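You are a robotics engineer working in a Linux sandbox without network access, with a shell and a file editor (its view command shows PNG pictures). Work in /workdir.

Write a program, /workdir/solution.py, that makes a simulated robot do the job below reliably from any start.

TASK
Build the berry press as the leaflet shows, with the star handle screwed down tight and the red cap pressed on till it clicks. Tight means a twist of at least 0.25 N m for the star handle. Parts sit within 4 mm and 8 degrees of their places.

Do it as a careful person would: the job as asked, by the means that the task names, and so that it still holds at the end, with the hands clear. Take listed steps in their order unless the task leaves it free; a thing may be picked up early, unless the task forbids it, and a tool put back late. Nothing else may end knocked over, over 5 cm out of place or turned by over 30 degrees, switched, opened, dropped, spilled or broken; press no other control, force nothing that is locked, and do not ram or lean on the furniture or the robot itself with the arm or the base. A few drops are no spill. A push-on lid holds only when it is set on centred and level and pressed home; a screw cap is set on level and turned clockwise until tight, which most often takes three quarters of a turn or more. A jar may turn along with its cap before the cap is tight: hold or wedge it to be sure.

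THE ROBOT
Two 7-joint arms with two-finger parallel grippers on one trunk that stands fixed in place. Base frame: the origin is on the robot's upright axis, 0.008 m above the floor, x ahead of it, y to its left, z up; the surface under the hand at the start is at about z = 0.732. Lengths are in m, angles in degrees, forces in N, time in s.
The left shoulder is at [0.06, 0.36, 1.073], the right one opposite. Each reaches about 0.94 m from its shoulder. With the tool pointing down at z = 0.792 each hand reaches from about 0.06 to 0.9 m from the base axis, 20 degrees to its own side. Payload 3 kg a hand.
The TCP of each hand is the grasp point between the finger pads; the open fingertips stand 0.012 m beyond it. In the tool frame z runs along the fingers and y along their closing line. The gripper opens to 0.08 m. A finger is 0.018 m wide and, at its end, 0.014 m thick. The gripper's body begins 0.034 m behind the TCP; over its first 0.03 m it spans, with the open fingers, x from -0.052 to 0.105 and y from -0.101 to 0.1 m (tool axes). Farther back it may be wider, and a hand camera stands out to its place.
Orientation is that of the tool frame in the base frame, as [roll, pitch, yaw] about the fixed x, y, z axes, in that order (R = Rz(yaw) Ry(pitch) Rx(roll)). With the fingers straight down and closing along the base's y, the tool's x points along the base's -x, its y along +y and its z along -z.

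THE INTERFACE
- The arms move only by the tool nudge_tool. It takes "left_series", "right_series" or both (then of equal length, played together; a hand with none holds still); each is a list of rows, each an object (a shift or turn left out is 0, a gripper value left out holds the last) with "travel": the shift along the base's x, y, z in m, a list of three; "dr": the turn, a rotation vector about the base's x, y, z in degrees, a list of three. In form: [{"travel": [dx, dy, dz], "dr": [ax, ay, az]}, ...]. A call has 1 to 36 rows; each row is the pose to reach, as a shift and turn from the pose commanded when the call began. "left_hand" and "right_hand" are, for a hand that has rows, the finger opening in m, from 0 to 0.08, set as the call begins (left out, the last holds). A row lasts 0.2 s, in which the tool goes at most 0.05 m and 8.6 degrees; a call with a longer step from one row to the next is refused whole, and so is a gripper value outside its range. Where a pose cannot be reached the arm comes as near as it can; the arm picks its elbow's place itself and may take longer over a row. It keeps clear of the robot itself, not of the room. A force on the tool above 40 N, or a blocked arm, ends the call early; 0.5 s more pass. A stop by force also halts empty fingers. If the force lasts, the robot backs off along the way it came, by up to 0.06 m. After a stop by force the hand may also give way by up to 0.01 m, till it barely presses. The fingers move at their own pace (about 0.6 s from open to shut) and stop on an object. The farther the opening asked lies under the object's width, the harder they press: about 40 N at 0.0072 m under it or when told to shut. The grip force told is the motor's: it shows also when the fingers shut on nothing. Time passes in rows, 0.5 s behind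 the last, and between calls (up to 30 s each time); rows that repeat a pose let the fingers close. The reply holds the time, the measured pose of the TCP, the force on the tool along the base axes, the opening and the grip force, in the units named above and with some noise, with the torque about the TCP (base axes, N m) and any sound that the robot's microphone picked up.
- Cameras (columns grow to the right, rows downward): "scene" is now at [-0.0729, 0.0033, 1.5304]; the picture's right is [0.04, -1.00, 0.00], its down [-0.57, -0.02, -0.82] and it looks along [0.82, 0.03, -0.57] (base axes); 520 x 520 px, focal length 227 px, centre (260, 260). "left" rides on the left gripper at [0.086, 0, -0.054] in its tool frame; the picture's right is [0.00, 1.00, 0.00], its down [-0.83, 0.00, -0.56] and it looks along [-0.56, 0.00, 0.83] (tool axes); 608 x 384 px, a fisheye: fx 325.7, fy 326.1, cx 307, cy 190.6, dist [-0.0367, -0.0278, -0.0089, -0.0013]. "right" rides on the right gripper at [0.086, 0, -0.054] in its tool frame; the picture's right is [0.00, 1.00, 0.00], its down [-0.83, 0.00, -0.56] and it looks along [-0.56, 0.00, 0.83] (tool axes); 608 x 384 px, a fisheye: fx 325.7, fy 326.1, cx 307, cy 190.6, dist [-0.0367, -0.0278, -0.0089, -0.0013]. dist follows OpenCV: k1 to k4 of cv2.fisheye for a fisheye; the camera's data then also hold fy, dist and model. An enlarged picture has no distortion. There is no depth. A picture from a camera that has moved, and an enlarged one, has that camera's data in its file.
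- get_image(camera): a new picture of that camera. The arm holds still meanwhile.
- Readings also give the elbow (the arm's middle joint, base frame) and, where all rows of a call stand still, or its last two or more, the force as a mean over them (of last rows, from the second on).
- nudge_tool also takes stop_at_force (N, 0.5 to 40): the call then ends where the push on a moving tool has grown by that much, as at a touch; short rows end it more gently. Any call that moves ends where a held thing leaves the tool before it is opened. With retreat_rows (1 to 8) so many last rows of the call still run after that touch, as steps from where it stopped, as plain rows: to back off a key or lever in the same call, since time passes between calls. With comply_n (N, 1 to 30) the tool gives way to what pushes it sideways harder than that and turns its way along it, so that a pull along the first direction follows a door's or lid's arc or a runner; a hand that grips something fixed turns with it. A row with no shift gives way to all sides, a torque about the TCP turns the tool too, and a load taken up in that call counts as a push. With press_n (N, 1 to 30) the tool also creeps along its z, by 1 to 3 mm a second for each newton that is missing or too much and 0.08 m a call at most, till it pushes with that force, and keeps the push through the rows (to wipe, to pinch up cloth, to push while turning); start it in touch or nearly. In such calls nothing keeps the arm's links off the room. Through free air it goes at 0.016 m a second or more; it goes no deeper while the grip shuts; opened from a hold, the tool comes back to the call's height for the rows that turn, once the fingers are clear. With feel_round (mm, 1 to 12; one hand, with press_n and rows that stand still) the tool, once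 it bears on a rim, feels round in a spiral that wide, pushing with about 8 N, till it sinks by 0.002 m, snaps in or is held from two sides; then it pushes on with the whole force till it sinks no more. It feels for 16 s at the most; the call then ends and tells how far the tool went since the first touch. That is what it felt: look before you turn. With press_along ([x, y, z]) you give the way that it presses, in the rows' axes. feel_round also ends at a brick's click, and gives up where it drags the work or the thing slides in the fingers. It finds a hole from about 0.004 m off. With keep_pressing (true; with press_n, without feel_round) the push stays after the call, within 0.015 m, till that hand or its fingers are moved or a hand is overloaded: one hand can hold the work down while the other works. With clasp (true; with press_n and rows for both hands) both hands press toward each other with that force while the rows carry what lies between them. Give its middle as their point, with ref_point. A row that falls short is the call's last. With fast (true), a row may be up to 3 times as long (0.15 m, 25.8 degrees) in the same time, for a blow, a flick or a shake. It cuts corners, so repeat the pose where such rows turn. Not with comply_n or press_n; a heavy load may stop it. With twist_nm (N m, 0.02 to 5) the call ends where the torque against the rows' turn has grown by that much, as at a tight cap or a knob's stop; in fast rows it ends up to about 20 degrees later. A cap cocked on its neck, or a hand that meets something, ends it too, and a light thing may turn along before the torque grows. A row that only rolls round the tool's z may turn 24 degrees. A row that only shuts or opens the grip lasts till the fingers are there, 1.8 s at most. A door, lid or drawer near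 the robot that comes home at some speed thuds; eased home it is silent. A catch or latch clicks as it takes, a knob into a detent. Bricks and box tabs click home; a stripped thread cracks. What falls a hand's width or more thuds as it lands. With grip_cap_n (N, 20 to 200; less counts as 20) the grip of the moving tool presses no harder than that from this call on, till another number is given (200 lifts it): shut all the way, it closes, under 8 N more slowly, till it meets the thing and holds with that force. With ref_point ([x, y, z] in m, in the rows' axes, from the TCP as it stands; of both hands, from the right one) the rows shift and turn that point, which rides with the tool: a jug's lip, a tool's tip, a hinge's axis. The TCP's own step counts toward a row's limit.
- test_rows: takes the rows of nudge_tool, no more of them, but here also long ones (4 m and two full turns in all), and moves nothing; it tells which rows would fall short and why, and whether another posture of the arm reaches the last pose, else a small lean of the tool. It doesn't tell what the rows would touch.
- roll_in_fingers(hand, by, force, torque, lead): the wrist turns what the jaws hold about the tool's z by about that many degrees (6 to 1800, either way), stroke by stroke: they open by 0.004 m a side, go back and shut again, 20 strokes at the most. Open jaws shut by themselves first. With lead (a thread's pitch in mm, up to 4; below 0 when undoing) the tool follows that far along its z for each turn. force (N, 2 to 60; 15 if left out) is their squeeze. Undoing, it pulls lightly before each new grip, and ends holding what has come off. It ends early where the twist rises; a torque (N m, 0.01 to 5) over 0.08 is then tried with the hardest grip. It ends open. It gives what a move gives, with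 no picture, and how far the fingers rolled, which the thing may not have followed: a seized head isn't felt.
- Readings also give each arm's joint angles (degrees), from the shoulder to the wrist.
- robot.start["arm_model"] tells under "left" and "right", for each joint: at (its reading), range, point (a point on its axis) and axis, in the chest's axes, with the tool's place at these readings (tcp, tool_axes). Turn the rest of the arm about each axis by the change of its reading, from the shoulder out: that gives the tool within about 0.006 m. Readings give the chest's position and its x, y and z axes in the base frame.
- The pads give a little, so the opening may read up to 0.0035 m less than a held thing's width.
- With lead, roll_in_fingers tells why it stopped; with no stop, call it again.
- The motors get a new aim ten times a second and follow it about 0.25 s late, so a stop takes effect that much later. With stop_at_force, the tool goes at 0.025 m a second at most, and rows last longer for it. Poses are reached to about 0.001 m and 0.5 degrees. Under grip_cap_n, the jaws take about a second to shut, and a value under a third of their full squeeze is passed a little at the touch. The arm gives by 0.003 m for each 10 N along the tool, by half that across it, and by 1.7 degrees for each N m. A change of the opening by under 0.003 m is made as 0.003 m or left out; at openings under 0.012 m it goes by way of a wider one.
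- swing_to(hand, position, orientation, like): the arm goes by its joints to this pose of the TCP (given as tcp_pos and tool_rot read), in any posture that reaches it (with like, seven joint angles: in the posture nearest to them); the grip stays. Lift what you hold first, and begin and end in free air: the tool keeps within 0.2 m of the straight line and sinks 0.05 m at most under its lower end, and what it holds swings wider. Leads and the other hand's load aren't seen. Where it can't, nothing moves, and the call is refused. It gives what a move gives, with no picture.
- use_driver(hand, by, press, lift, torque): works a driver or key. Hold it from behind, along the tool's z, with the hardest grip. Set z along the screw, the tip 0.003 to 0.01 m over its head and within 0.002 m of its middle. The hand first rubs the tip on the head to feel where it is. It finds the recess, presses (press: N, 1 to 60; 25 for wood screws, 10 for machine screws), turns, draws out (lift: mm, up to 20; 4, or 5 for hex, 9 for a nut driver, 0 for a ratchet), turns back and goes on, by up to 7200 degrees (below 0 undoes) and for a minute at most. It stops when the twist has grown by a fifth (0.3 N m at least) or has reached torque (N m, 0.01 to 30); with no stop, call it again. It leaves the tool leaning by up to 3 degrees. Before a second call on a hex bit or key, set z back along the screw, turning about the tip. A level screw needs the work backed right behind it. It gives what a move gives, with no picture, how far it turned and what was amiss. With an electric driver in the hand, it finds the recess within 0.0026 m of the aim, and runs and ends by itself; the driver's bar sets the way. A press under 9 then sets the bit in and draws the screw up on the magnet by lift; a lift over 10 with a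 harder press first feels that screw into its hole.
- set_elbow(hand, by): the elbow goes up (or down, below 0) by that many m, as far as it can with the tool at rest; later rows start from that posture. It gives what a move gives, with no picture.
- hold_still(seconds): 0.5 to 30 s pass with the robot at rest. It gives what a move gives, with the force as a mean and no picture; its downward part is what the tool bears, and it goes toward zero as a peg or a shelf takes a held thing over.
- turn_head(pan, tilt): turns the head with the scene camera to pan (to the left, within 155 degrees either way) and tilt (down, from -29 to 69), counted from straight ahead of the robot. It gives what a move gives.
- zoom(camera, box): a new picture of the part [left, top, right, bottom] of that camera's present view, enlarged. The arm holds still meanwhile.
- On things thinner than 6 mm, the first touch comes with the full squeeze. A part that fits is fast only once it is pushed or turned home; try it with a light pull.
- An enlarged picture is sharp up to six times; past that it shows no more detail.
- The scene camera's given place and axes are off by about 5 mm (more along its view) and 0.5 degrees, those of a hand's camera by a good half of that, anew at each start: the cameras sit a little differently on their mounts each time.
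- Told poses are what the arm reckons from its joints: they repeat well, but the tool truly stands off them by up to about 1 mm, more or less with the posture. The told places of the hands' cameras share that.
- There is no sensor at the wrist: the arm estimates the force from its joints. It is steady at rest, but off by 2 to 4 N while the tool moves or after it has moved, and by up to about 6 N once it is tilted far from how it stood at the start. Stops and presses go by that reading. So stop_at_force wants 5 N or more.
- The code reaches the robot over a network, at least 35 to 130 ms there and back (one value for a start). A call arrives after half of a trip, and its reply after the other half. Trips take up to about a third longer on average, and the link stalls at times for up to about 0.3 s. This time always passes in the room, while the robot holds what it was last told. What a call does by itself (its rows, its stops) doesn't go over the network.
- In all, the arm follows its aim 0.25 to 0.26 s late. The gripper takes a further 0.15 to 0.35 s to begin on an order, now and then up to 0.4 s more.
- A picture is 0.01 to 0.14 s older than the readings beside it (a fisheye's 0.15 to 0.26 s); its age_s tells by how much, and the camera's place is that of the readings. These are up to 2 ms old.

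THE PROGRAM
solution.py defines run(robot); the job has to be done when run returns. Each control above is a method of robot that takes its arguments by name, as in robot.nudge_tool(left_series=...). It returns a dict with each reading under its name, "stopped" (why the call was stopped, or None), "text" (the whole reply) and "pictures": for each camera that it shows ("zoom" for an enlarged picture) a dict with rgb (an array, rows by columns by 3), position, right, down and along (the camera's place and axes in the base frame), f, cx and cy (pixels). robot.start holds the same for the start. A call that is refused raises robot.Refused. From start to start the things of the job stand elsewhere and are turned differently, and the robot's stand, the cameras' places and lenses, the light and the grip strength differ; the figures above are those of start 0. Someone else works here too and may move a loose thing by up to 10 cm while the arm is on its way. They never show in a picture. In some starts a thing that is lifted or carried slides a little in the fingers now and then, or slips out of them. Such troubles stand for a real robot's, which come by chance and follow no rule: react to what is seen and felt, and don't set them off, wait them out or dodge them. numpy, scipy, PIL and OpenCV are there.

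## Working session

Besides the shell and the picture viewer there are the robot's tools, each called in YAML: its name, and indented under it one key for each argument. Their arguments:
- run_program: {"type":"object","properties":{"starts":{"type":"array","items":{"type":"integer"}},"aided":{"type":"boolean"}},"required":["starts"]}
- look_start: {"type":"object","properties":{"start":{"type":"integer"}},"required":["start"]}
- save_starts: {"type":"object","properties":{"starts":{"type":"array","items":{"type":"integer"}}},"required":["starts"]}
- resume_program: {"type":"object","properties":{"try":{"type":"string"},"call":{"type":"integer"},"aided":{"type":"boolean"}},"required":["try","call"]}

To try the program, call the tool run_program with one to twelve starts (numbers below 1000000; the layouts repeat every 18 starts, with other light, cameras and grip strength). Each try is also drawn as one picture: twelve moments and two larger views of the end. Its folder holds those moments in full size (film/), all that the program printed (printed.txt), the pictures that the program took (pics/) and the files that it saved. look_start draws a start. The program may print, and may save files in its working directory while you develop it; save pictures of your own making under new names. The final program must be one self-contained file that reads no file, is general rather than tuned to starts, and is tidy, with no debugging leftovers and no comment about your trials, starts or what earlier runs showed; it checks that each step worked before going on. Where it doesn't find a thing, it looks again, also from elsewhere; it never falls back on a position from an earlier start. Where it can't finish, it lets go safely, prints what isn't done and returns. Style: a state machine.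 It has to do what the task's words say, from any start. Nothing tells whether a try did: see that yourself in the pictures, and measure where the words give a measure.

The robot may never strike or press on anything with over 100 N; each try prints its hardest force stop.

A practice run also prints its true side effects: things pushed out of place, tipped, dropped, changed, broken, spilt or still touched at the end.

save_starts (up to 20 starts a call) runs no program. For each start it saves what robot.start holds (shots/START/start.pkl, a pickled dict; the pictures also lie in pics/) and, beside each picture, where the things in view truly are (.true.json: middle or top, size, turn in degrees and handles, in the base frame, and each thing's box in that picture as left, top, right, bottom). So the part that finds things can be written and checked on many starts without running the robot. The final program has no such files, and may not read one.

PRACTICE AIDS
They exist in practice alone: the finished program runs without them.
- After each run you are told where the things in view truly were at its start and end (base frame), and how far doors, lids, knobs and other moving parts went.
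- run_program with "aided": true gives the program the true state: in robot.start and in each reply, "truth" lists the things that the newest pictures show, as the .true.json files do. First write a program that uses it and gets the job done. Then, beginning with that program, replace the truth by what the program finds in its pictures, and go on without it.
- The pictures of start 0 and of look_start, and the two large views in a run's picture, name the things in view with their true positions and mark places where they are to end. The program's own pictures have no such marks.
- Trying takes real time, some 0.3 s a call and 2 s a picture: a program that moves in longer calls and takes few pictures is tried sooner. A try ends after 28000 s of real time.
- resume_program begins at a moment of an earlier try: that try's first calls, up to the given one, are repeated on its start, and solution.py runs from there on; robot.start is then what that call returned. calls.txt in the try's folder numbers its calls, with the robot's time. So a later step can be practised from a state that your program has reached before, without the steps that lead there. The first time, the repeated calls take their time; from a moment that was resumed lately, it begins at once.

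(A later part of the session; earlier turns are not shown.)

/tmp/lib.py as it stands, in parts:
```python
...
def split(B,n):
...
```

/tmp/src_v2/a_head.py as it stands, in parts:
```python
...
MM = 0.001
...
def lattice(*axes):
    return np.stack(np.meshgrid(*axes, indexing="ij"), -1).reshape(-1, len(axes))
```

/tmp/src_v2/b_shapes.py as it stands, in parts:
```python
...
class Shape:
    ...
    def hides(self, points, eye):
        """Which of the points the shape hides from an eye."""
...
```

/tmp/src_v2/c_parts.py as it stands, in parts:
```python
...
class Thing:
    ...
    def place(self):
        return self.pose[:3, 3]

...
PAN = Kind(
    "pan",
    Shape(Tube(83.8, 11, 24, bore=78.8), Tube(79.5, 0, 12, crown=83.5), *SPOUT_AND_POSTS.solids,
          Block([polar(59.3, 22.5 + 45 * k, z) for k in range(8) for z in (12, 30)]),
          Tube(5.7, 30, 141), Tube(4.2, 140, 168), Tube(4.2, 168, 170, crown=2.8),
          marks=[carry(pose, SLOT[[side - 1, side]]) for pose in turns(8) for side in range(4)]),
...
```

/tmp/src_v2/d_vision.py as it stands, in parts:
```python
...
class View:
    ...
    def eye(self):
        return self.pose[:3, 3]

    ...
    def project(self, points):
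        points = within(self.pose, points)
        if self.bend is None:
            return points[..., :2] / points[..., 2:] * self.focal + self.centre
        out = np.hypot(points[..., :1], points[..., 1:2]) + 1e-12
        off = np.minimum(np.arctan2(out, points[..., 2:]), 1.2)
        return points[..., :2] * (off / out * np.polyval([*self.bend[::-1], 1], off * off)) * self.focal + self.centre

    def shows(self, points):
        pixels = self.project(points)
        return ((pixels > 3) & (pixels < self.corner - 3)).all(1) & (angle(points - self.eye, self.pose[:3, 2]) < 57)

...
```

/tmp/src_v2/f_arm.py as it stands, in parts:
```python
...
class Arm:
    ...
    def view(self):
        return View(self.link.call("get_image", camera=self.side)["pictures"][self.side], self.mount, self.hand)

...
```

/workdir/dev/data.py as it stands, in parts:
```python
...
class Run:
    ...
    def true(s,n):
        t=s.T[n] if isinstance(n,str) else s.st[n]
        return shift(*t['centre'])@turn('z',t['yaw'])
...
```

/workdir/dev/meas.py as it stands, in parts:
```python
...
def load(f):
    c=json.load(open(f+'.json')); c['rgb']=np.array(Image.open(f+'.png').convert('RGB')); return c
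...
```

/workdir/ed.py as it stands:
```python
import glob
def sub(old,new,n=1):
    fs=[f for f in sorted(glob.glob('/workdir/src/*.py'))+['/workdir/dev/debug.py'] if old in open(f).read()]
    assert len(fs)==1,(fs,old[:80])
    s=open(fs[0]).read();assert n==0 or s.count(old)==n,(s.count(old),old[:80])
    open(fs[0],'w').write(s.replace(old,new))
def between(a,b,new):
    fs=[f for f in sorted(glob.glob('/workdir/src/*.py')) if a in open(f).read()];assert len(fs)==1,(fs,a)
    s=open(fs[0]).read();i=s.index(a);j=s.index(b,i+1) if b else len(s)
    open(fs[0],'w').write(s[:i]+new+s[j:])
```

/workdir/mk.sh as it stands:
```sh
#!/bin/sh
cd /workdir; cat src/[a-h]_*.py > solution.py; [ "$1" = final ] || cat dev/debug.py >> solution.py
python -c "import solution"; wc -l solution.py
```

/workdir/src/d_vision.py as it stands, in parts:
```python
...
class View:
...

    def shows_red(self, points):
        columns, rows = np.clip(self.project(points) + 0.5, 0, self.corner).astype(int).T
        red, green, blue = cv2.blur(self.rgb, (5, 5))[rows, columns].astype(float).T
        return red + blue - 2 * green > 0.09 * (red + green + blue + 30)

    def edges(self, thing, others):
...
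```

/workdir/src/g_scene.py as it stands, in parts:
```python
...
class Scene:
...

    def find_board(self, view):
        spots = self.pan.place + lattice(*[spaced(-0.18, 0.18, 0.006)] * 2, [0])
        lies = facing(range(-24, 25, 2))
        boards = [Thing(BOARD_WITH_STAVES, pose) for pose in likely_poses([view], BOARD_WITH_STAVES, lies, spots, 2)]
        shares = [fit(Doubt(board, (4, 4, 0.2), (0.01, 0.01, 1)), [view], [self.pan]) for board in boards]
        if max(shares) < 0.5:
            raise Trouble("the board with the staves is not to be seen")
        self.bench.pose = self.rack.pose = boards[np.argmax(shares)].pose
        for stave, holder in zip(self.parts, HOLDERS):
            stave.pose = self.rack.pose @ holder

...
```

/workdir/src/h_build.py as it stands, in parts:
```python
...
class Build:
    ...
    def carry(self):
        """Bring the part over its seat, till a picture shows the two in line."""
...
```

View /workdir/runs/064_start511/film.png

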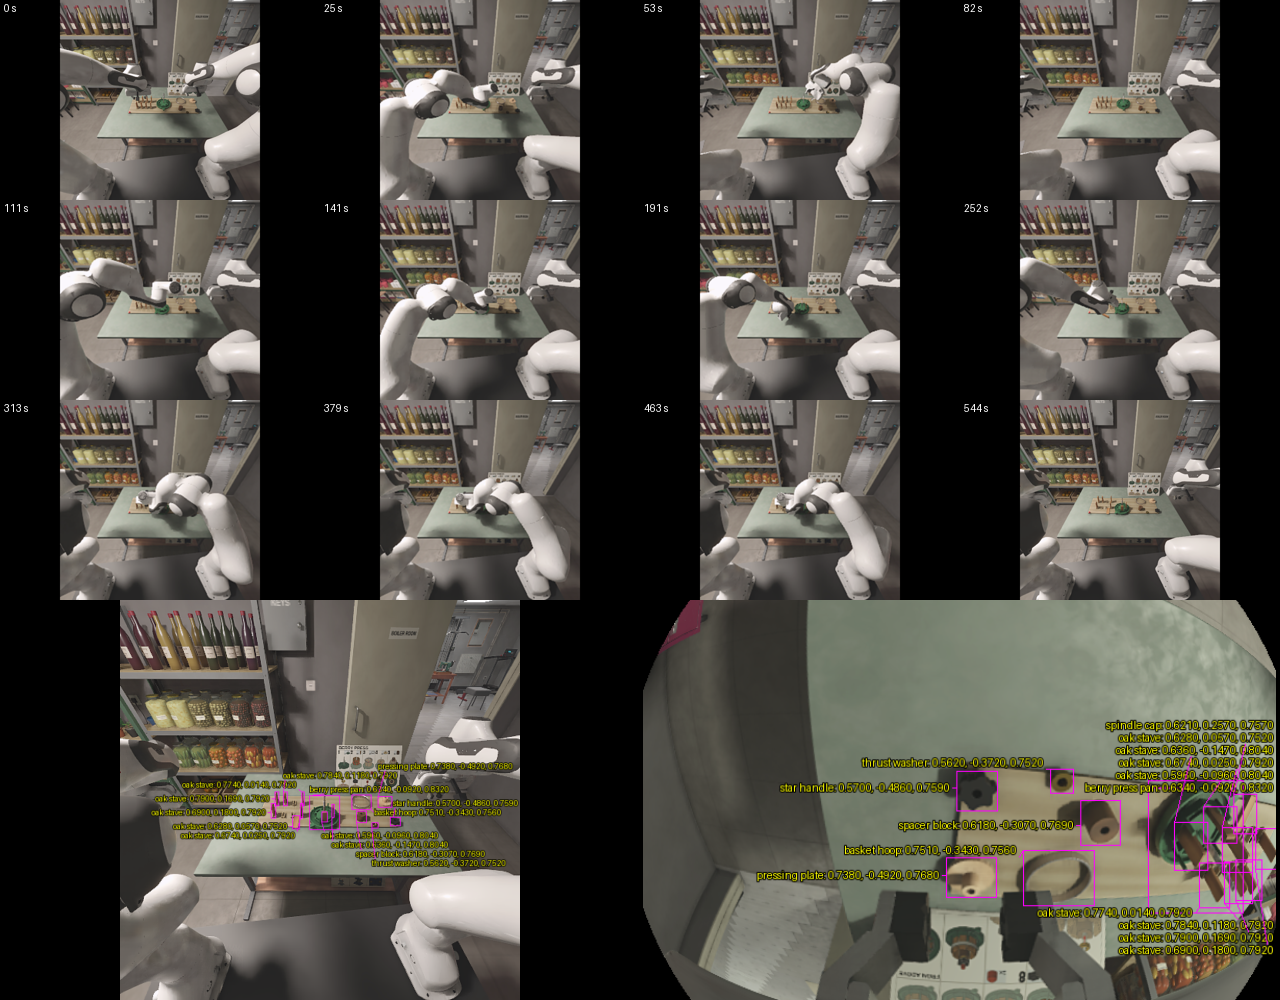

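View /workdir/runs/064_start521/film.png

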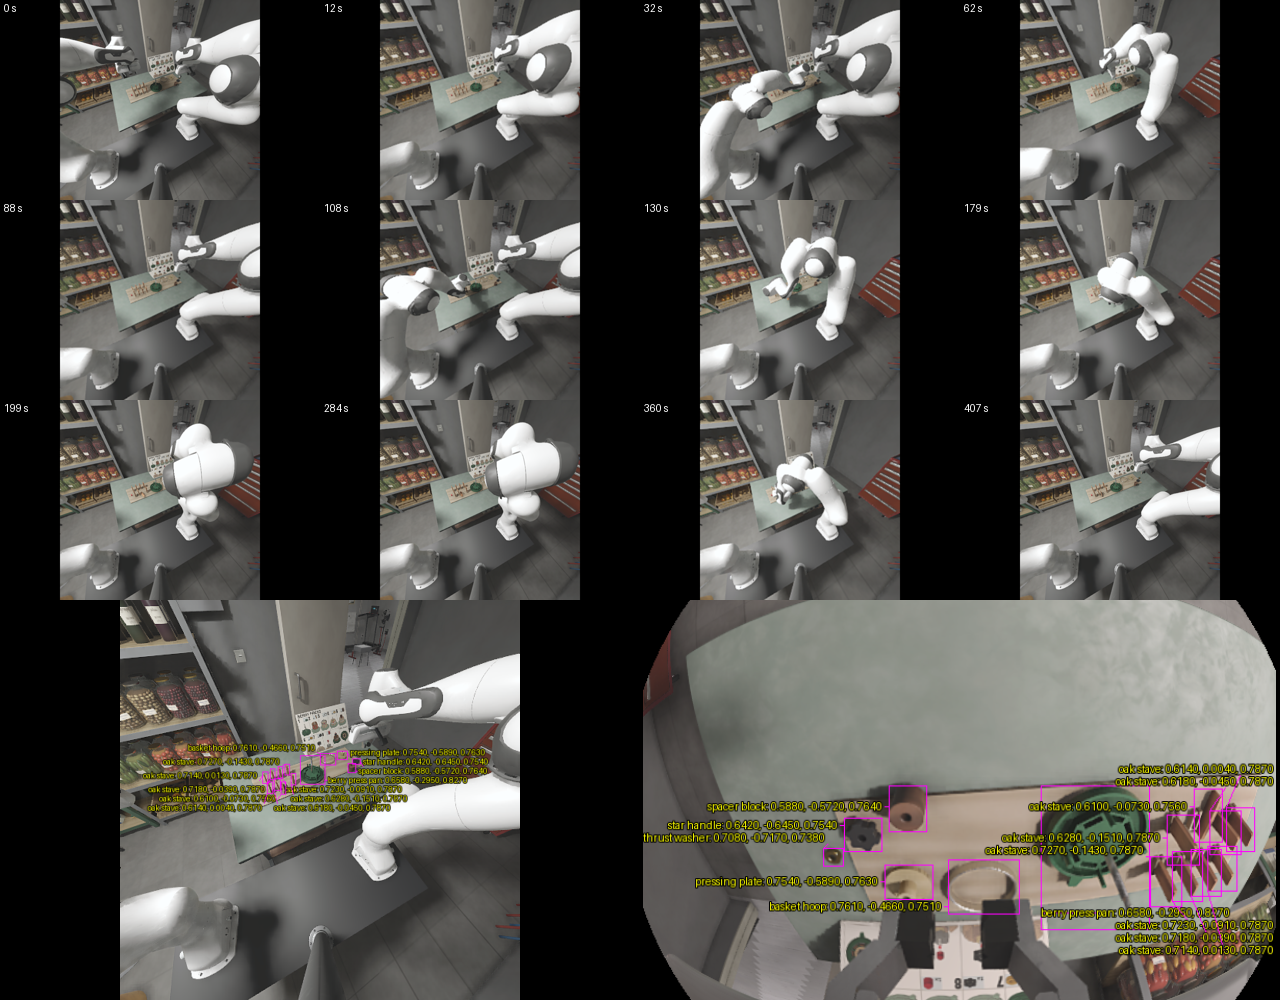

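View /workdir/runs/064_start522/film.png

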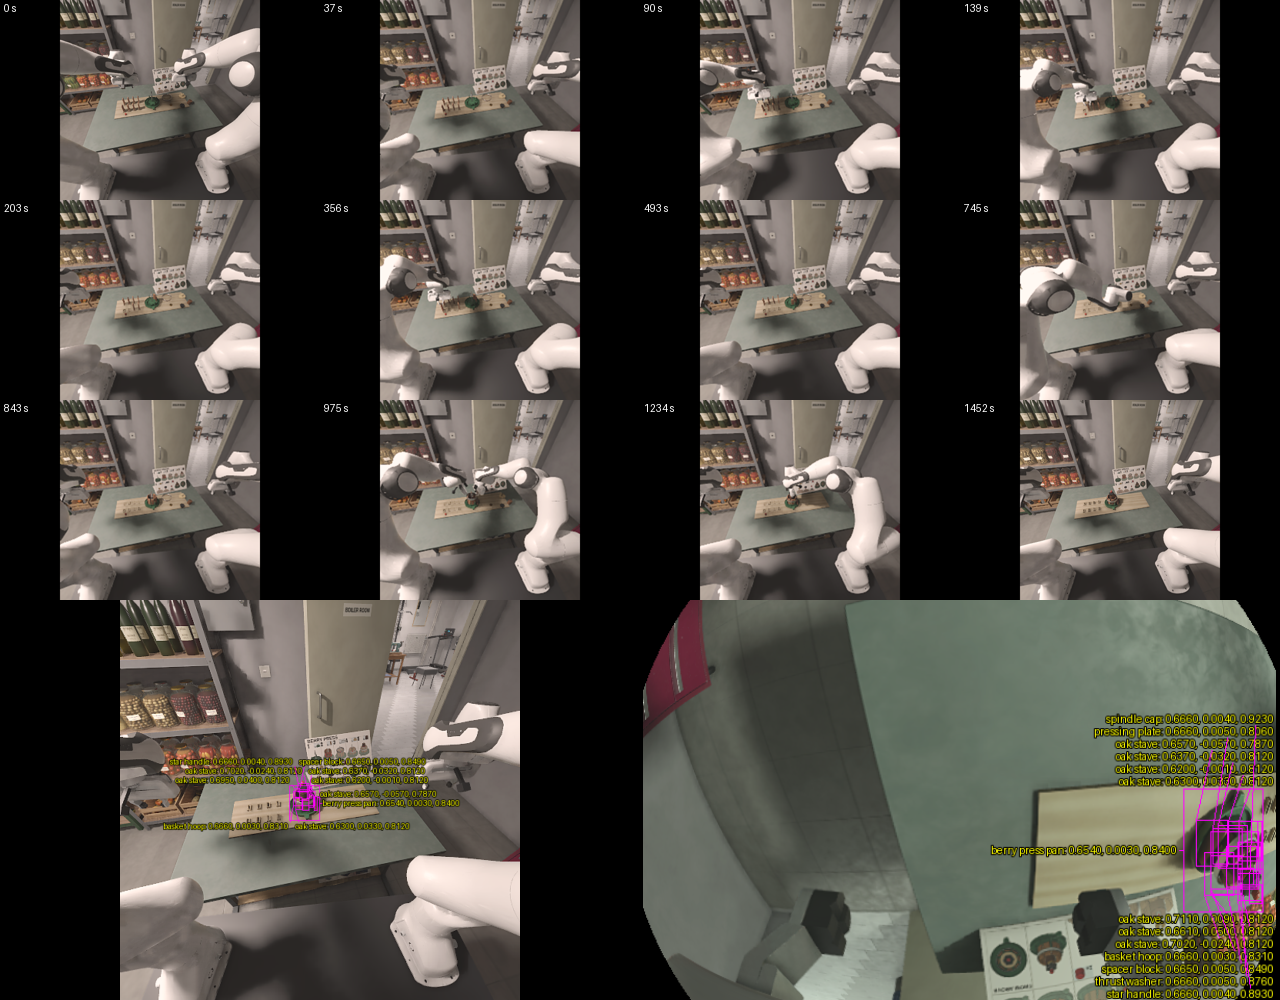

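```bash
cd /workdir; cat mont.py; for s in 511 521 522; do ls runs/064_start$s/pics | grep png | grep -v zoom | tr '\n' ' ' | sed 's/.png//g; s/_left/L/g; s/_right/R/g; s/_scene/S/g'; echo; done; ls runs/064_start511/pics | head -5
```

```text
import sys
from PIL import Image
# mont.py out cols rot scale files...
out,cols,rot,sc=sys.argv[1],int(sys.argv[2]),int(sys.argv[3]),float(sys.argv[4])
ims=[Image.open(f).convert('RGB').rotate(rot,expand=True) for f in sys.argv[5:]]
ims=[i.resize((int(i.width*sc),int(i.height*sc)),Image.LANCZOS) for i in ims]
w=max(i.width for i in ims);h=max(i.height for i in ims)
W=Image.new('RGB',(w*cols,h*((len(ims)+cols-1)//cols)))
for k,i in enumerate(ims): W.paste(i,((k%cols)*w,(k//cols)*h))
W.save(out)
000L 000R 000S 004S 018L 021L 026L 030L 037R 040R 045R 049R 052S 063S 069L 081L 084L 088L 092L 098L 101L 110L 113L 117L 120L 126L 129L 134L 136L 149S 162L 167L 175R 178R 184R 187R 195R 198R 202R 205R 210R 215R 228S 242R 245R 251R 267S 281R 284R 290R 294R 310S 324R 327R 332R 337R 340R 
000L 000R 000S 004S 021L 024L 029L 033L 041R 044R 049R 053R 056S 069S 075L 078L 085L 094S 110R 115R 119R 123R 128R 137S 153R 157R 161R 164R 170R 177S 193R 197R 202R 205R 
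000L 000R 000S 004S 018L 021L 026L 030L 037R 040R 045R 049R 053S 064S 068L 072L 078L 083L 093L 096L 101L 104L 110L 115L 120L 128L 131L 135L 138L 149S 162L 167L 171L 174L 180L 184L 187L 194L 197L 212L 222S 235L 238L 244L 248L 255L 259L 263L 266L 272L 275L 282L 285L 290L 293L 298L 306S 319L 323L 327L 330L 335L 339L 347L 350L 353L 356L 361L 365L 372L 375L 382R 386R 391R 394R 401R 404R 410L 413L 418L 425S 438L 442L 447L 450L 455L 458L 466L 469L 474S 488L 491L 496L 498L 505L 508L 515R 518R 523R 526R 533S 546L 550L 555R 559R 564R 567R 571R 578R 581R 596R 599R 602R 605R 610R 614R 622R 625R 628R 631R 636R 639R 648R 651R 654R 657R 662R 665R 672R 675R 678R 682R 687R 690R 697R 700R 718R 721R 724R 727R 732R 735R 743R 746R 762R 765R 768R 771R 
000_left.json
000_left.png
000_right.json
000_right.png
000_scene.json
```

```bash
cd /workdir && cat > m.sh <<'E'
#!/bin/bash
# m.sh RUN cols scale n...
r=$1;c=$2;s=$3;shift 3;f=""
for n in "$@"; do f="$f $(ls runs/$r/pics/${n}_*.png | head -1)"; done
python mont.py a.png $c 180 $s $f
E
chmod +x m.sh; ./m.sh 064_start522 3 0.8 505 508 523 526 546 550 555 559 564 567 571 578
```

```text
(no output)
```

View /workdir/a.png

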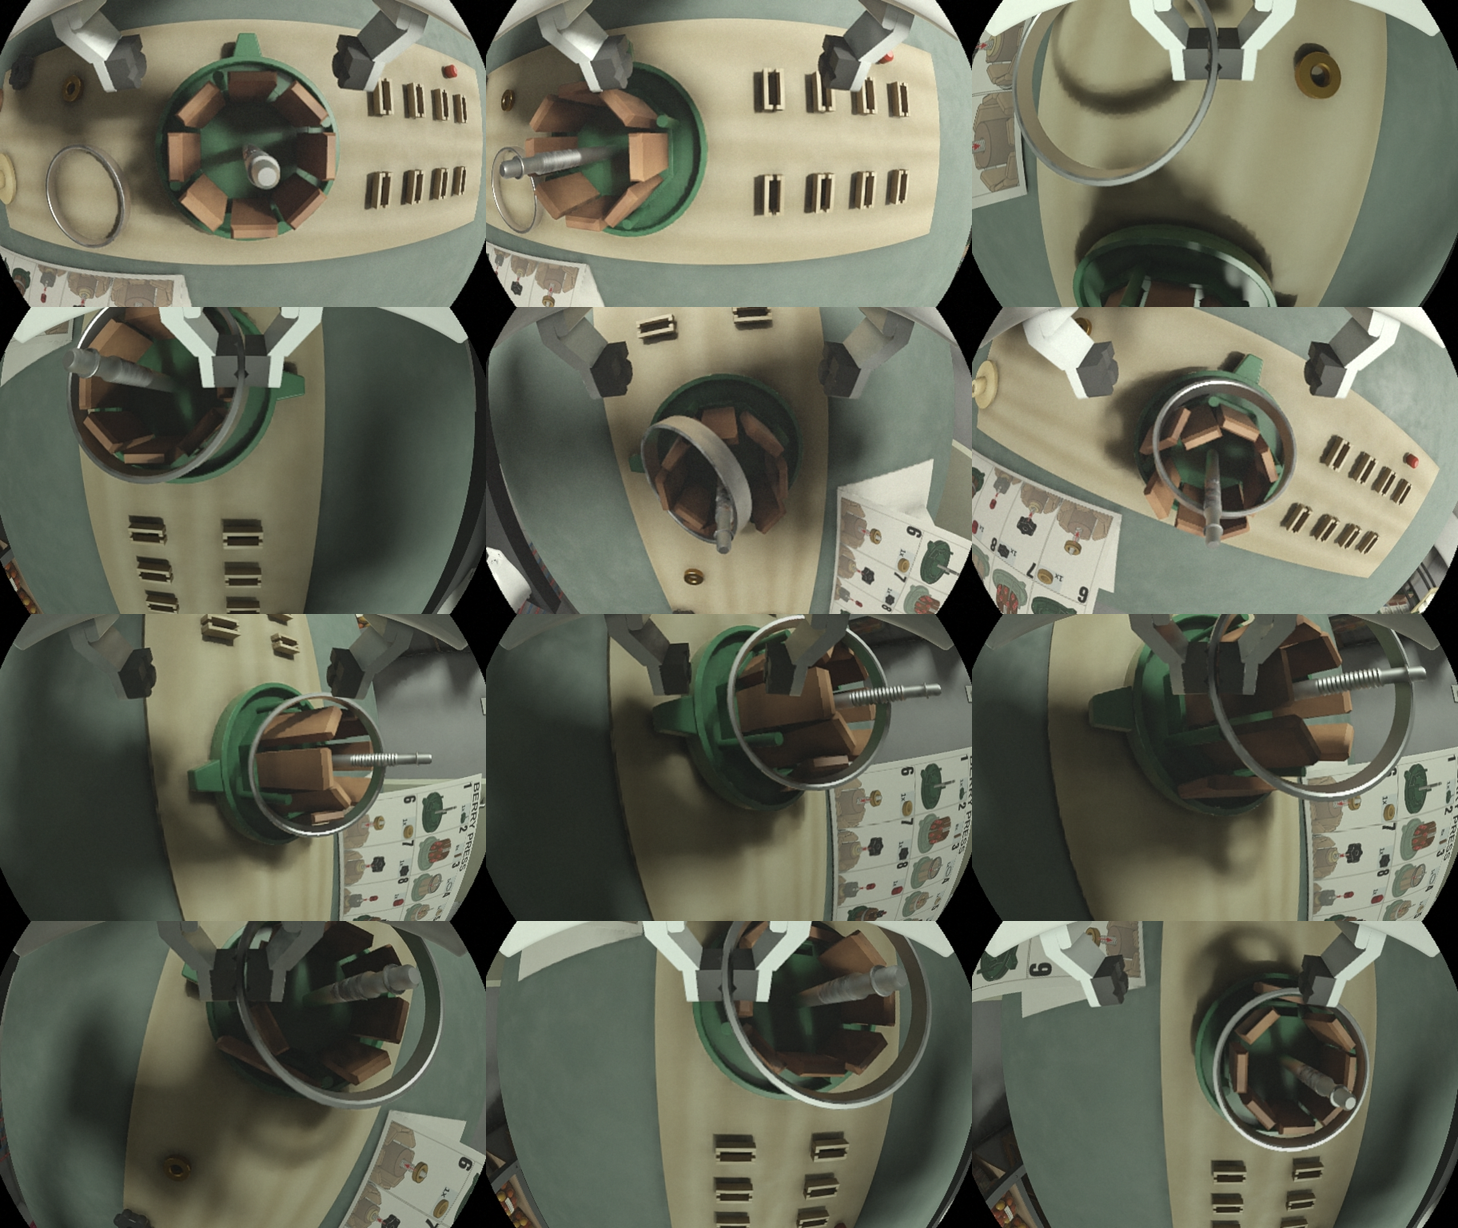

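```bash
cd /workdir && ./m.sh 064_start521 3 0.75 085 110 119 123 128 153 161 164 170 193 202 205; awk '$4!="zoom"{printf "%s:%d:%s ", $1,$2,substr($4,1,3)}' runs/064_start521/calls.txt | cut -c450-
```

```text
105:nud 71:107:nud 72:107:get 73:108:tes 74:110:nud 75:111:nud 76:113:nud 77:113:tes 78:120:nud 79:121:nud 80:121:get 93:124:tes 94:130:nud 95:130:get 96:130:tes 97:137:nud 98:139:nud 99:139:get 100:169:tes 101:175:nud 102:175:get 103:175:tes 104:179:nud 105:179:get 106:180:nud 107:183:nud 108:185:nud 109:187:nud 110:187:get 111:188:tes 112:190:nud 113:192:nud 114:193:nud 115:193:tes 116:198:nud 117:198:get 130:207:tes 131:215:nud 132:215:get 133:215:tes 134:222:nud 135:224:nud 136:224:get 137:254:tes 138:260:nud 139:260:get 140:263:tes 141:265:nud 142:265:get 143:267:nud 144:270:nud 145:272:nud 146:274:nud 147:274:get 148:275:tes 149:276:nud 150:278:nud 151:279:nud 152:279:tes 153:284:nud 154:284:get 167:292:tes 168:300:nud 169:300:get 170:300:tes 171:307:nud 172:309:nud 173:309:get 174:339:tes 175:346:nud 176:350:nud 177:350:get 178:353:tes 179:355:nud 180:355:get 181:357:nud 182:360:nud 183:362:nud 184:364:nud 185:365:nud 186:367:nud 187:368:nud 188:370:nud 189:371:nud 190:372:nud 191:379:nud 192:386:nud 193:392:nud 194:395:nud 195:397:nud 196:398:nud 197:399:tes 198:405:nud 199:407:nud 
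```

View /workdir/a.png

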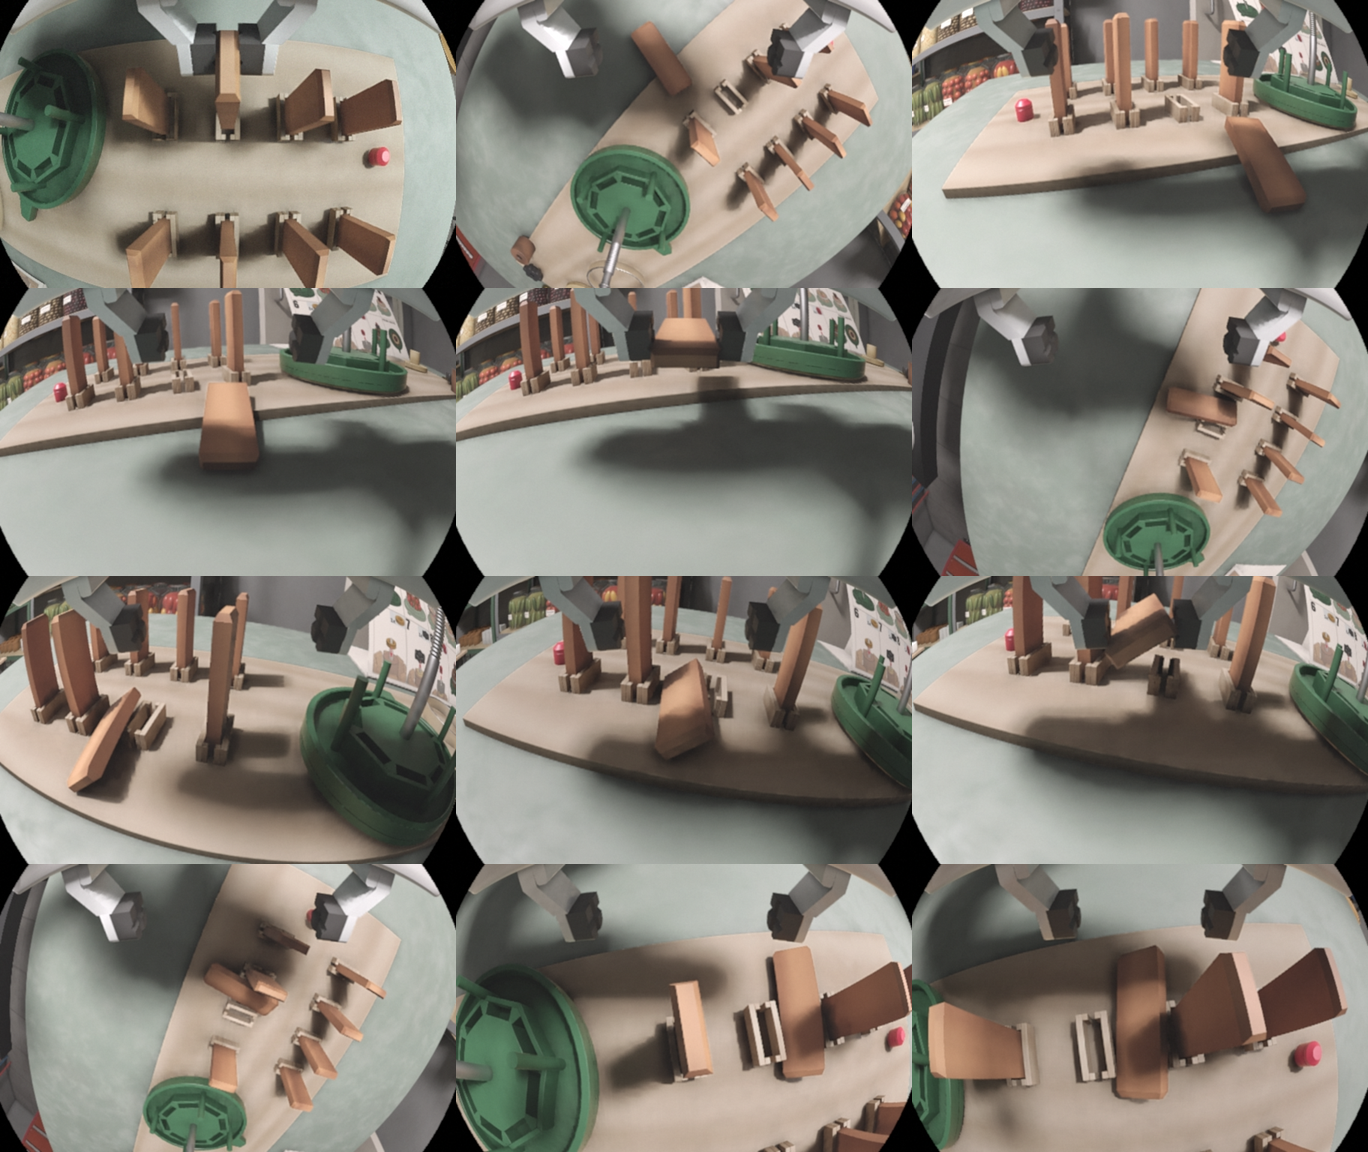

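```bash
cd /workdir && ./m.sh 064_start511 3 0.7 126 129 134 136 162 175 187 195 205 210 215 251; awk '$4!="zoom"{printf "%s:%d:%s ", $1,$2,substr($4,1,3)}' runs/064_start511/calls.txt | cut -c400-
```

```text
:nud 62:97:nud 63:103:nud 64:106:nud 65:108:nud 66:108:tes 67:110:nud 68:110:get 69:111:tes 70:113:nud 71:113:get 72:118:tes 73:121:nud 74:121:get 75:122:tes 76:124:nud 77:124:get 78:126:nud 79:129:nud 80:131:nud 81:133:nud 82:133:get 83:133:tes 84:137:nud 85:137:get 86:140:nud 87:143:nud 88:145:nud 89:146:nud 90:147:tes 91:149:nud 92:149:get 93:149:tes 94:151:nud 95:151:get 96:156:tes 97:159:nud 98:159:get 99:160:tes 100:162:nud 101:162:get 102:164:nud 103:166:nud 104:168:nud 105:171:nud 106:171:get 107:171:tes 108:175:nud 109:175:get 110:177:tes 111:180:nud 112:181:nud 113:181:get 114:183:nud 115:183:get 116:183:tes 117:188:nud 118:190:nud 119:191:nud 120:193:nud 121:195:nud 122:197:nud 123:198:nud 124:198:tes 125:204:nud 126:204:get 137:206:tes 138:211:nud 139:211:get 140:212:tes 141:218:nud 142:221:nud 143:221:get 144:251:tes 145:258:nud 146:259:nud 147:259:tes 148:265:nud 149:265:get 150:273:tes 151:275:nud 152:275:get 153:276:nud 154:279:nud 155:281:nud 156:284:nud 157:284:get 158:284:tes 159:289:nud 160:289:get 161:292:nud 162:295:nud 163:297:nud 164:299:nud 165:300:tes 166:302:nud 167:302:get 168:302:tes 169:304:nud 170:304:get 171:309:tes 172:313:nud 173:313:get 174:313:tes 175:316:nud 176:316:get 177:317:nud 178:320:nud 179:322:nud 180:324:nud 181:324:get 182:325:tes 183:331:nud 184:333:nud 185:333:get 186:333:tes 187:340:nud 188:341:nud 189:344:nud 190:346:nud 191:348:nud 192:349:nud 193:351:nud 194:351:tes 195:357:nud 196:358:nud 197:358:get 208:362:tes 209:369:nud 210:370:nud 211:370:get 212:370:tes 213:372:nud 214:372:get 215:374:nud 216:377:nud 217:379:nud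 218:381:nud 219:381:get 220:381:tes 221:388:nud 222:389:nud 223:389:tes 224:396:nud 225:397:nud 226:400:nud 227:402:nud 228:404:nud 229:406:nud 230:407:nud 231:407:tes 232:414:nud 233:415:nud 234:415:get 245:418:tes 246:425:nud 247:426:nud 248:426:get 249:427:tes 250:429:nud 251:430:get 252:431:nud 253:434:nud 254:436:nud 255:438:nud 256:438:get 257:439:tes 258:445:nud 259:447:nud 260:447:get 261:447:tes 262:449:nud 263:450:nud 264:450:tes 265:457:nud 266:457:nud 267:461:nud 268:463:nud 269:465:nud 270:466:nud 271:468:nud 272:468:tes 273:474:nud 274:475:nud 275:475:get 286:479:tes 287:486:nud 288:487:nud 289:487:get 290:488:tes 291:490:nud 292:490:get 293:492:nud 294:495:nud 295:497:nud 296:499:nud 297:499:get 298:500:tes 299:506:nud 300:508:nud 301:508:get 302:508:tes 303:511:nud 304:511:get 305:513:tes 306:517:nud 307:518:nud 308:518:tes 309:525:nud 310:526:nud 311:529:nud 312:531:nud 313:533:nud 314:534:nud 315:536:nud 316:536:tes 317:543:nud 318:543:nud 
```

View /workdir/a.png

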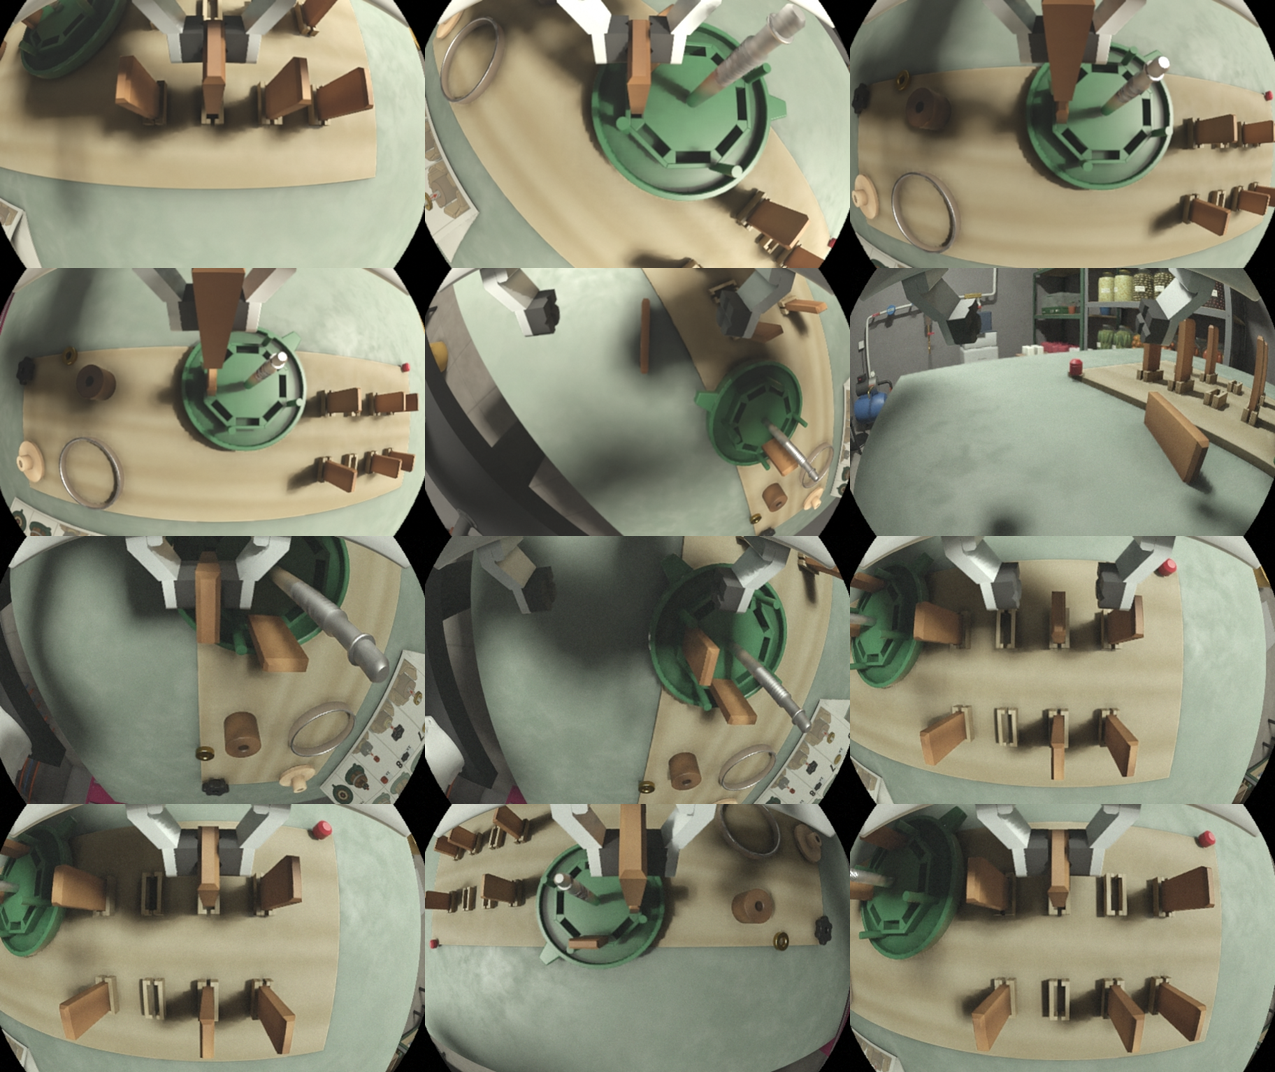

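save_starts:
  starts: [521,2000,2001,2002,2003,2004,2005,2006,2007,2008,2009,2010,2011,2012,2013,2014,2015,2016,2017,2018]

```text
shots/521: start.pkl, pics/000_scene.true.json, pics/000_right.true.json, pics/000_left.true.json
shots/2000: start.pkl, pics/000_scene.true.json, pics/000_right.true.json, pics/000_left.true.json
shots/2001: start.pkl, pics/000_scene.true.json, pics/000_right.true.json, pics/000_left.true.json
shots/2002: start.pkl, pics/000_scene.true.json, pics/000_right.true.json, pics/000_left.true.json
shots/2003: start.pkl, pics/000_scene.true.json, pics/000_right.true.json, pics/000_left.true.json
shots/2004: start.pkl, pics/000_scene.true.json, pics/000_right.true.json, pics/000_left.true.json
shots/2005: start.pkl, pics/000_scene.true.json, pics/000_right.true.json, pics/000_left.true.json
shots/2006: start.pkl, pics/000_scene.true.json, pics/000_right.true.json, pics/000_left.true.json
shots/2007: start.pkl, pics/000_scene.true.json, pics/000_right.true.json, pics/000_left.true.json
shots/2008: start.pkl, pics/000_scene.true.json, pics/000_right.true.json, pics/000_left.true.json
shots/2009: start.pkl, pics/000_scene.true.json, pics/000_right.true.json, pics/000_left.true.json
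shots/2010: start.pkl, pics/000_scene.true.json, pics/000_right.true.json, pics/000_left.true.json
shots/2011: start.pkl, pics/000_scene.true.json, pics/000_right.true.json, pics/000_left.true.json
shots/2012: start.pkl, pics/000_scene.true.json, pics/000_right.true.json, pics/000_left.true.json
shots/2013: start.pkl, pics/000_scene.true.json, pics/000_right.true.json, pics/000_left.true.json
shots/2014: start.pkl, pics/000_scene.true.json, pics/000_right.true.json, pics/000_left.true.json
shots/2015: start.pkl, pics/000_scene.true.json, pics/000_right.true.json, pics/000_left.true.json
shots/2016: start.pkl, pics/000_scene.true.json, pics/000_right.true.json, pics/000_left.true.json
shots/2017: start.pkl, pics/000_scene.true.json, pics/000_right.true.json, pics/000_left.true.json
shots/2018: start.pkl, pics/000_scene.true.json, pics/000_right.true.json, pics/000_left.true.json
```

```bash
cd /workdir; ls shots/521 shots/521/pics; cat > dev/stands.py <<'E'
import glob,json,collections
d=collections.defaultdict(lambda:collections.defaultdict(list))
for f in glob.glob('shots/*'):
    s=int(f.split('/')[1]);P=None
    for g in glob.glob(f+'/pics/*.true.json'):
        T=json.load(open(g));T=T['things'] if isinstance(T,dict) else T
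        for t in T:
            if 'pan' in t['name']: P=t
    d[s%18][tuple(round(x,2) for x in P['centre'][:2]) if P else None].append(s)
for k in sorted(d): print(k,'  '.join(f"{p}x{len(v)}{sorted(v) if len(v)<3 else ''}" for p,v in d[k].items()))
E
python dev/stands.py
```

```text
shots/521:
pics
start.pkl

shots/521/pics:
000_left.json
000_left.png
000_left.true.json
000_right.json
000_right.png
000_right.true.json
000_scene.json
000_scene.png
000_scene.true.json
0 (0.65, 0.0)x5
1 (0.69, 0.04)x3  (0.73, 0.19)x1[55]  (0.74, 0.09)x1[1]
2 (0.75, -0.02)x2[56, 2000]  (0.65, -0.01)x4
3 (0.7, 0.09)x1[3]  (0.74, 0.04)x4
4 (0.64, 0.0)x3  (0.69, 0.05)x3  (0.79, -0.06)x1[22]  (0.79, 0.04)x1[4]
5 (0.65, -0.08)x3  (0.66, -0.03)x2[41, 59]
6 (0.65, -0.01)x4  (0.69, -0.07)x1[24]
7 (0.77, 0.07)x2[25, 2005]  (0.7, -0.13)x2[7, 43]  (0.73, 0.12)x1[61]
8 (0.7, -0.06)x4
9 (0.7, 0.04)x2[9, 27]  (0.7, 0.03)x2[45, 2007]
10 (0.64, 0.13)x1[46]  (0.63, 0.03)x3  (0.58, 0.09)x1[10]
11 (0.69, -0.04)x2[11, 2009]  (0.83, 0.02)x2[29, 47]
12 (0.65, 0.05)x4
13 (0.68, 0.12)x1[13]  (0.67, -0.03)x3
14 (0.65, 0.03)x4
15 (0.62, 0.06)x4
16 (0.64, -0.01)x2[52, 2014]  (0.69, -0.06)x2[16, 34]
17 (0.68, 0.16)x2[17, 2015]  (0.59, 0.05)x1[35]  (0.66, -0.29)x1[521]  (0.6, -0.15)x1[53]
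```

```bash
cd /workdir && cat > /tmp/e.py <<'E'
from ed import *
sub('''    def shows_red(self, points):
        columns, rows = np.clip(self.project(points) + 0.5, 0, self.corner).astype(int).T
        red, green, blue = cv2.blur(self.rgb, (5, 5))[rows, columns].astype(float).T
        return red + blue - 2 * green > 0.09 * (red + green + blue + 30)
''','''    def colours(self, points):
        """The shares of red, green and blue at some points; they fade in the dark."""
        columns, rows = np.clip(self.project(points) + 0.5, 0, self.corner).astype(int).T
        colours = cv2.blur(self.rgb, (5, 5))[rows, columns].astype(float)
        return colours / (colours.sum(1, keepdims=True) + 30)

    def shows_red(self, points):
        return self.colours(points) @ (1, -2, 1) > 0.09

    def shows_green(self, points):
        return self.colours(points) @ (-1, 1, 0) > 0.06
''')
sub('''    def find_board(self, view):
''','''    def sees_through(self, stave, view, others):
        """For each point of the green pan that a seated stave alone should hide, whether it shows."""
        rays = carry(stave.pose, MM * lattice([0], (-6, 0, 6), range(-20, 40, 5))) - view.eye
        points = view.eye + rays * (self.pan.place[2] + 31 * MM - view.eye[2]) / rays[:, 2:]
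        shown = view.shows(points) & (norm(points - self.pan.place, axis=1) < PAN.shape.high[0])
        for other in filter(None, [*others, view.hand]):
            shown[shown] = other is stave or ~other.hides(points[shown], view.eye)
        return view.shows_green(points)[shown]

    def find_board(self, view):
''')
E
PYTHONPATH=. python /tmp/e.py; ./mk.sh final; cat /tmp/lib.py | head -40; cat dev/dry.py | head -60
```

```text
1805 solution.py
def rel(x,start,poses):
    return {x.side+'_series':[{'travel':change(start,p)[0].tolist(),'dr':np.degrees(change(start,p)[1]).tolist()} for p in poses]}
def split(B,n):
    c=B.link.call;S=B.scene
    def c2(control,**a):
        if 'left_series' in a and 'right_series' in a:
            P={x:[x.pose]+[nudged(x.pose,r['travel'],np.radians(r['dr'])) for r in a[x.side+'_series']] for x in B.arms}
            k=len(a['left_series'])//n
            for i in range(0,k*n,k):
                r=c(control,**{kk:v for x in B.arms for kk,v in rel(x,P[x][i],P[x][i+1:i+k+1]).items()})
                print('BOTH',i//k,r['stopped'],*[f"{x.side} F{x.reading('contact_force')} at {within(S.pan.pose,x.pose[:3,3])*1000}" for x in B.arms])
                show(B,'  ',('hoop',));print('     stave z',[round(within(S.pan.pose,t['centre'])[2]*1000) for t in _truth if 'stave' in t['name']])
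            return r
        return c(control,**a)
    B.link.call=c2
def setup(B):
    S=B.scene;h=B.part=S.first(HOOP);h.done=False
    seat=S.pan.pose@h.seat
    return S,h,seat,nudged(placed(seat,h.place),spin=np.cross(UP,h.pose[:3,2])*np.sign(h.pose[2,2]))
import pickle,glob,json,sys,time
for f in sorted(glob.glob('/workdir/src/[a-h]_*.py')): exec(compile(open(f).read(),f,'exec'))
np.set_printoptions(suppress=True,linewidth=200,precision=2)
class R: pass
def make(s):
    r=R();r.start=pickle.load(open(f'/workdir/shots/{s}/start.pkl','rb'));B=Build(r);S=B.scene
    tr=json.load(open(f'/workdir/shots/{s}/pics/000_scene.true.json'))['things'];T={t['name'].split()[-1]:t for t in tr}
    z0=T['pan']['foot_top_z'][0];S.pan.pose=shift(*T['pan']['centre'][:2],z0)@turn('z',T['pan']['yaw'])@shift(0,.012)
    c=np.mean([t['centre'] for t in tr if 'stave' in t['name']],0)
    S.bench.pose=S.rack.pose=P=shift(c[0],c[1],z0)@turn('z',(T['stave']['yaw']%180)-90)@shift(0,-.223)
    for p,h in zip(S.parts,HOLDERS): p.pose=P@h
    for p,n in zip(S.parts[8:],'hoop plate block washer handle cap'.split()):
        if n not in T: continue
        t=T[n];q=within(P,t['centre']);k=np.argmin(abs(abs(q[:2])-[.128,.39]));o=P[:3,k]*np.sign(q[k])
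        p.pose=nudged(shift(*t['centre'])@turn('z',t['yaw']),spin=np.cross(UP,o)*np.radians(t['tilt']))
    S.bench.shape=Shape(BOARD,TABLE,Block(LEAFLET_CORNERS*[1.03,1.04,1.03]+[260,-260,-9]))
    def use(a): B.arm=a
    B.use=use
    return B,S
if __name__=='__main__':
  for s in sys.argv[1:]:
    B,S=make(s);t0=time.time();st=B.best_stand();d=change(S.pan.pose,st)
    o=f'{s:>3} {B.hardship([S.pan.pose,st])} {(d[0][:2]*1000).round()} {np.degrees(d[1][2]):.0f} {time.time()-t0:.0f}s |';S.pan.pose=st
    while B.next_part()==B.approach:
        p=B.part
        try:
            B.plan(p);put=B.put_stance(B.arm,p,B.hold)
            if not put: o+=' PARK';raise Trouble()
            p.seat=min(p.kind.seats,key=lambda s:norm((S.pan.pose@s-put.tool@inv(B.hold.tool))[:3,3]))
            o+=f' {B.arm.side[0]}{p.kind.holds.index(B.hold)}:{B.grasp.cost:.1f}/{put.cost-60*(put.lift-p.kind.proud-MM):.1f}/{put.lift*1000:.0f}'
        except Trouble as e: o+=' FAIL';p.seat=S.free_seats(p)[0]
        p.pose=S.pan.pose@p.seat;p.mounted=p.done=True
        if p.kind in(HOOP,CAP):
            try: o+=' clasp '+str([round(float(x.cost),1) for x in B.clasp_stances(S.pan.pose@HOOP.seats[0]).values()])
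            except Trouble: o+=' NOCLASP'
    print(o,round(time.time()-t0),flush=True)
```

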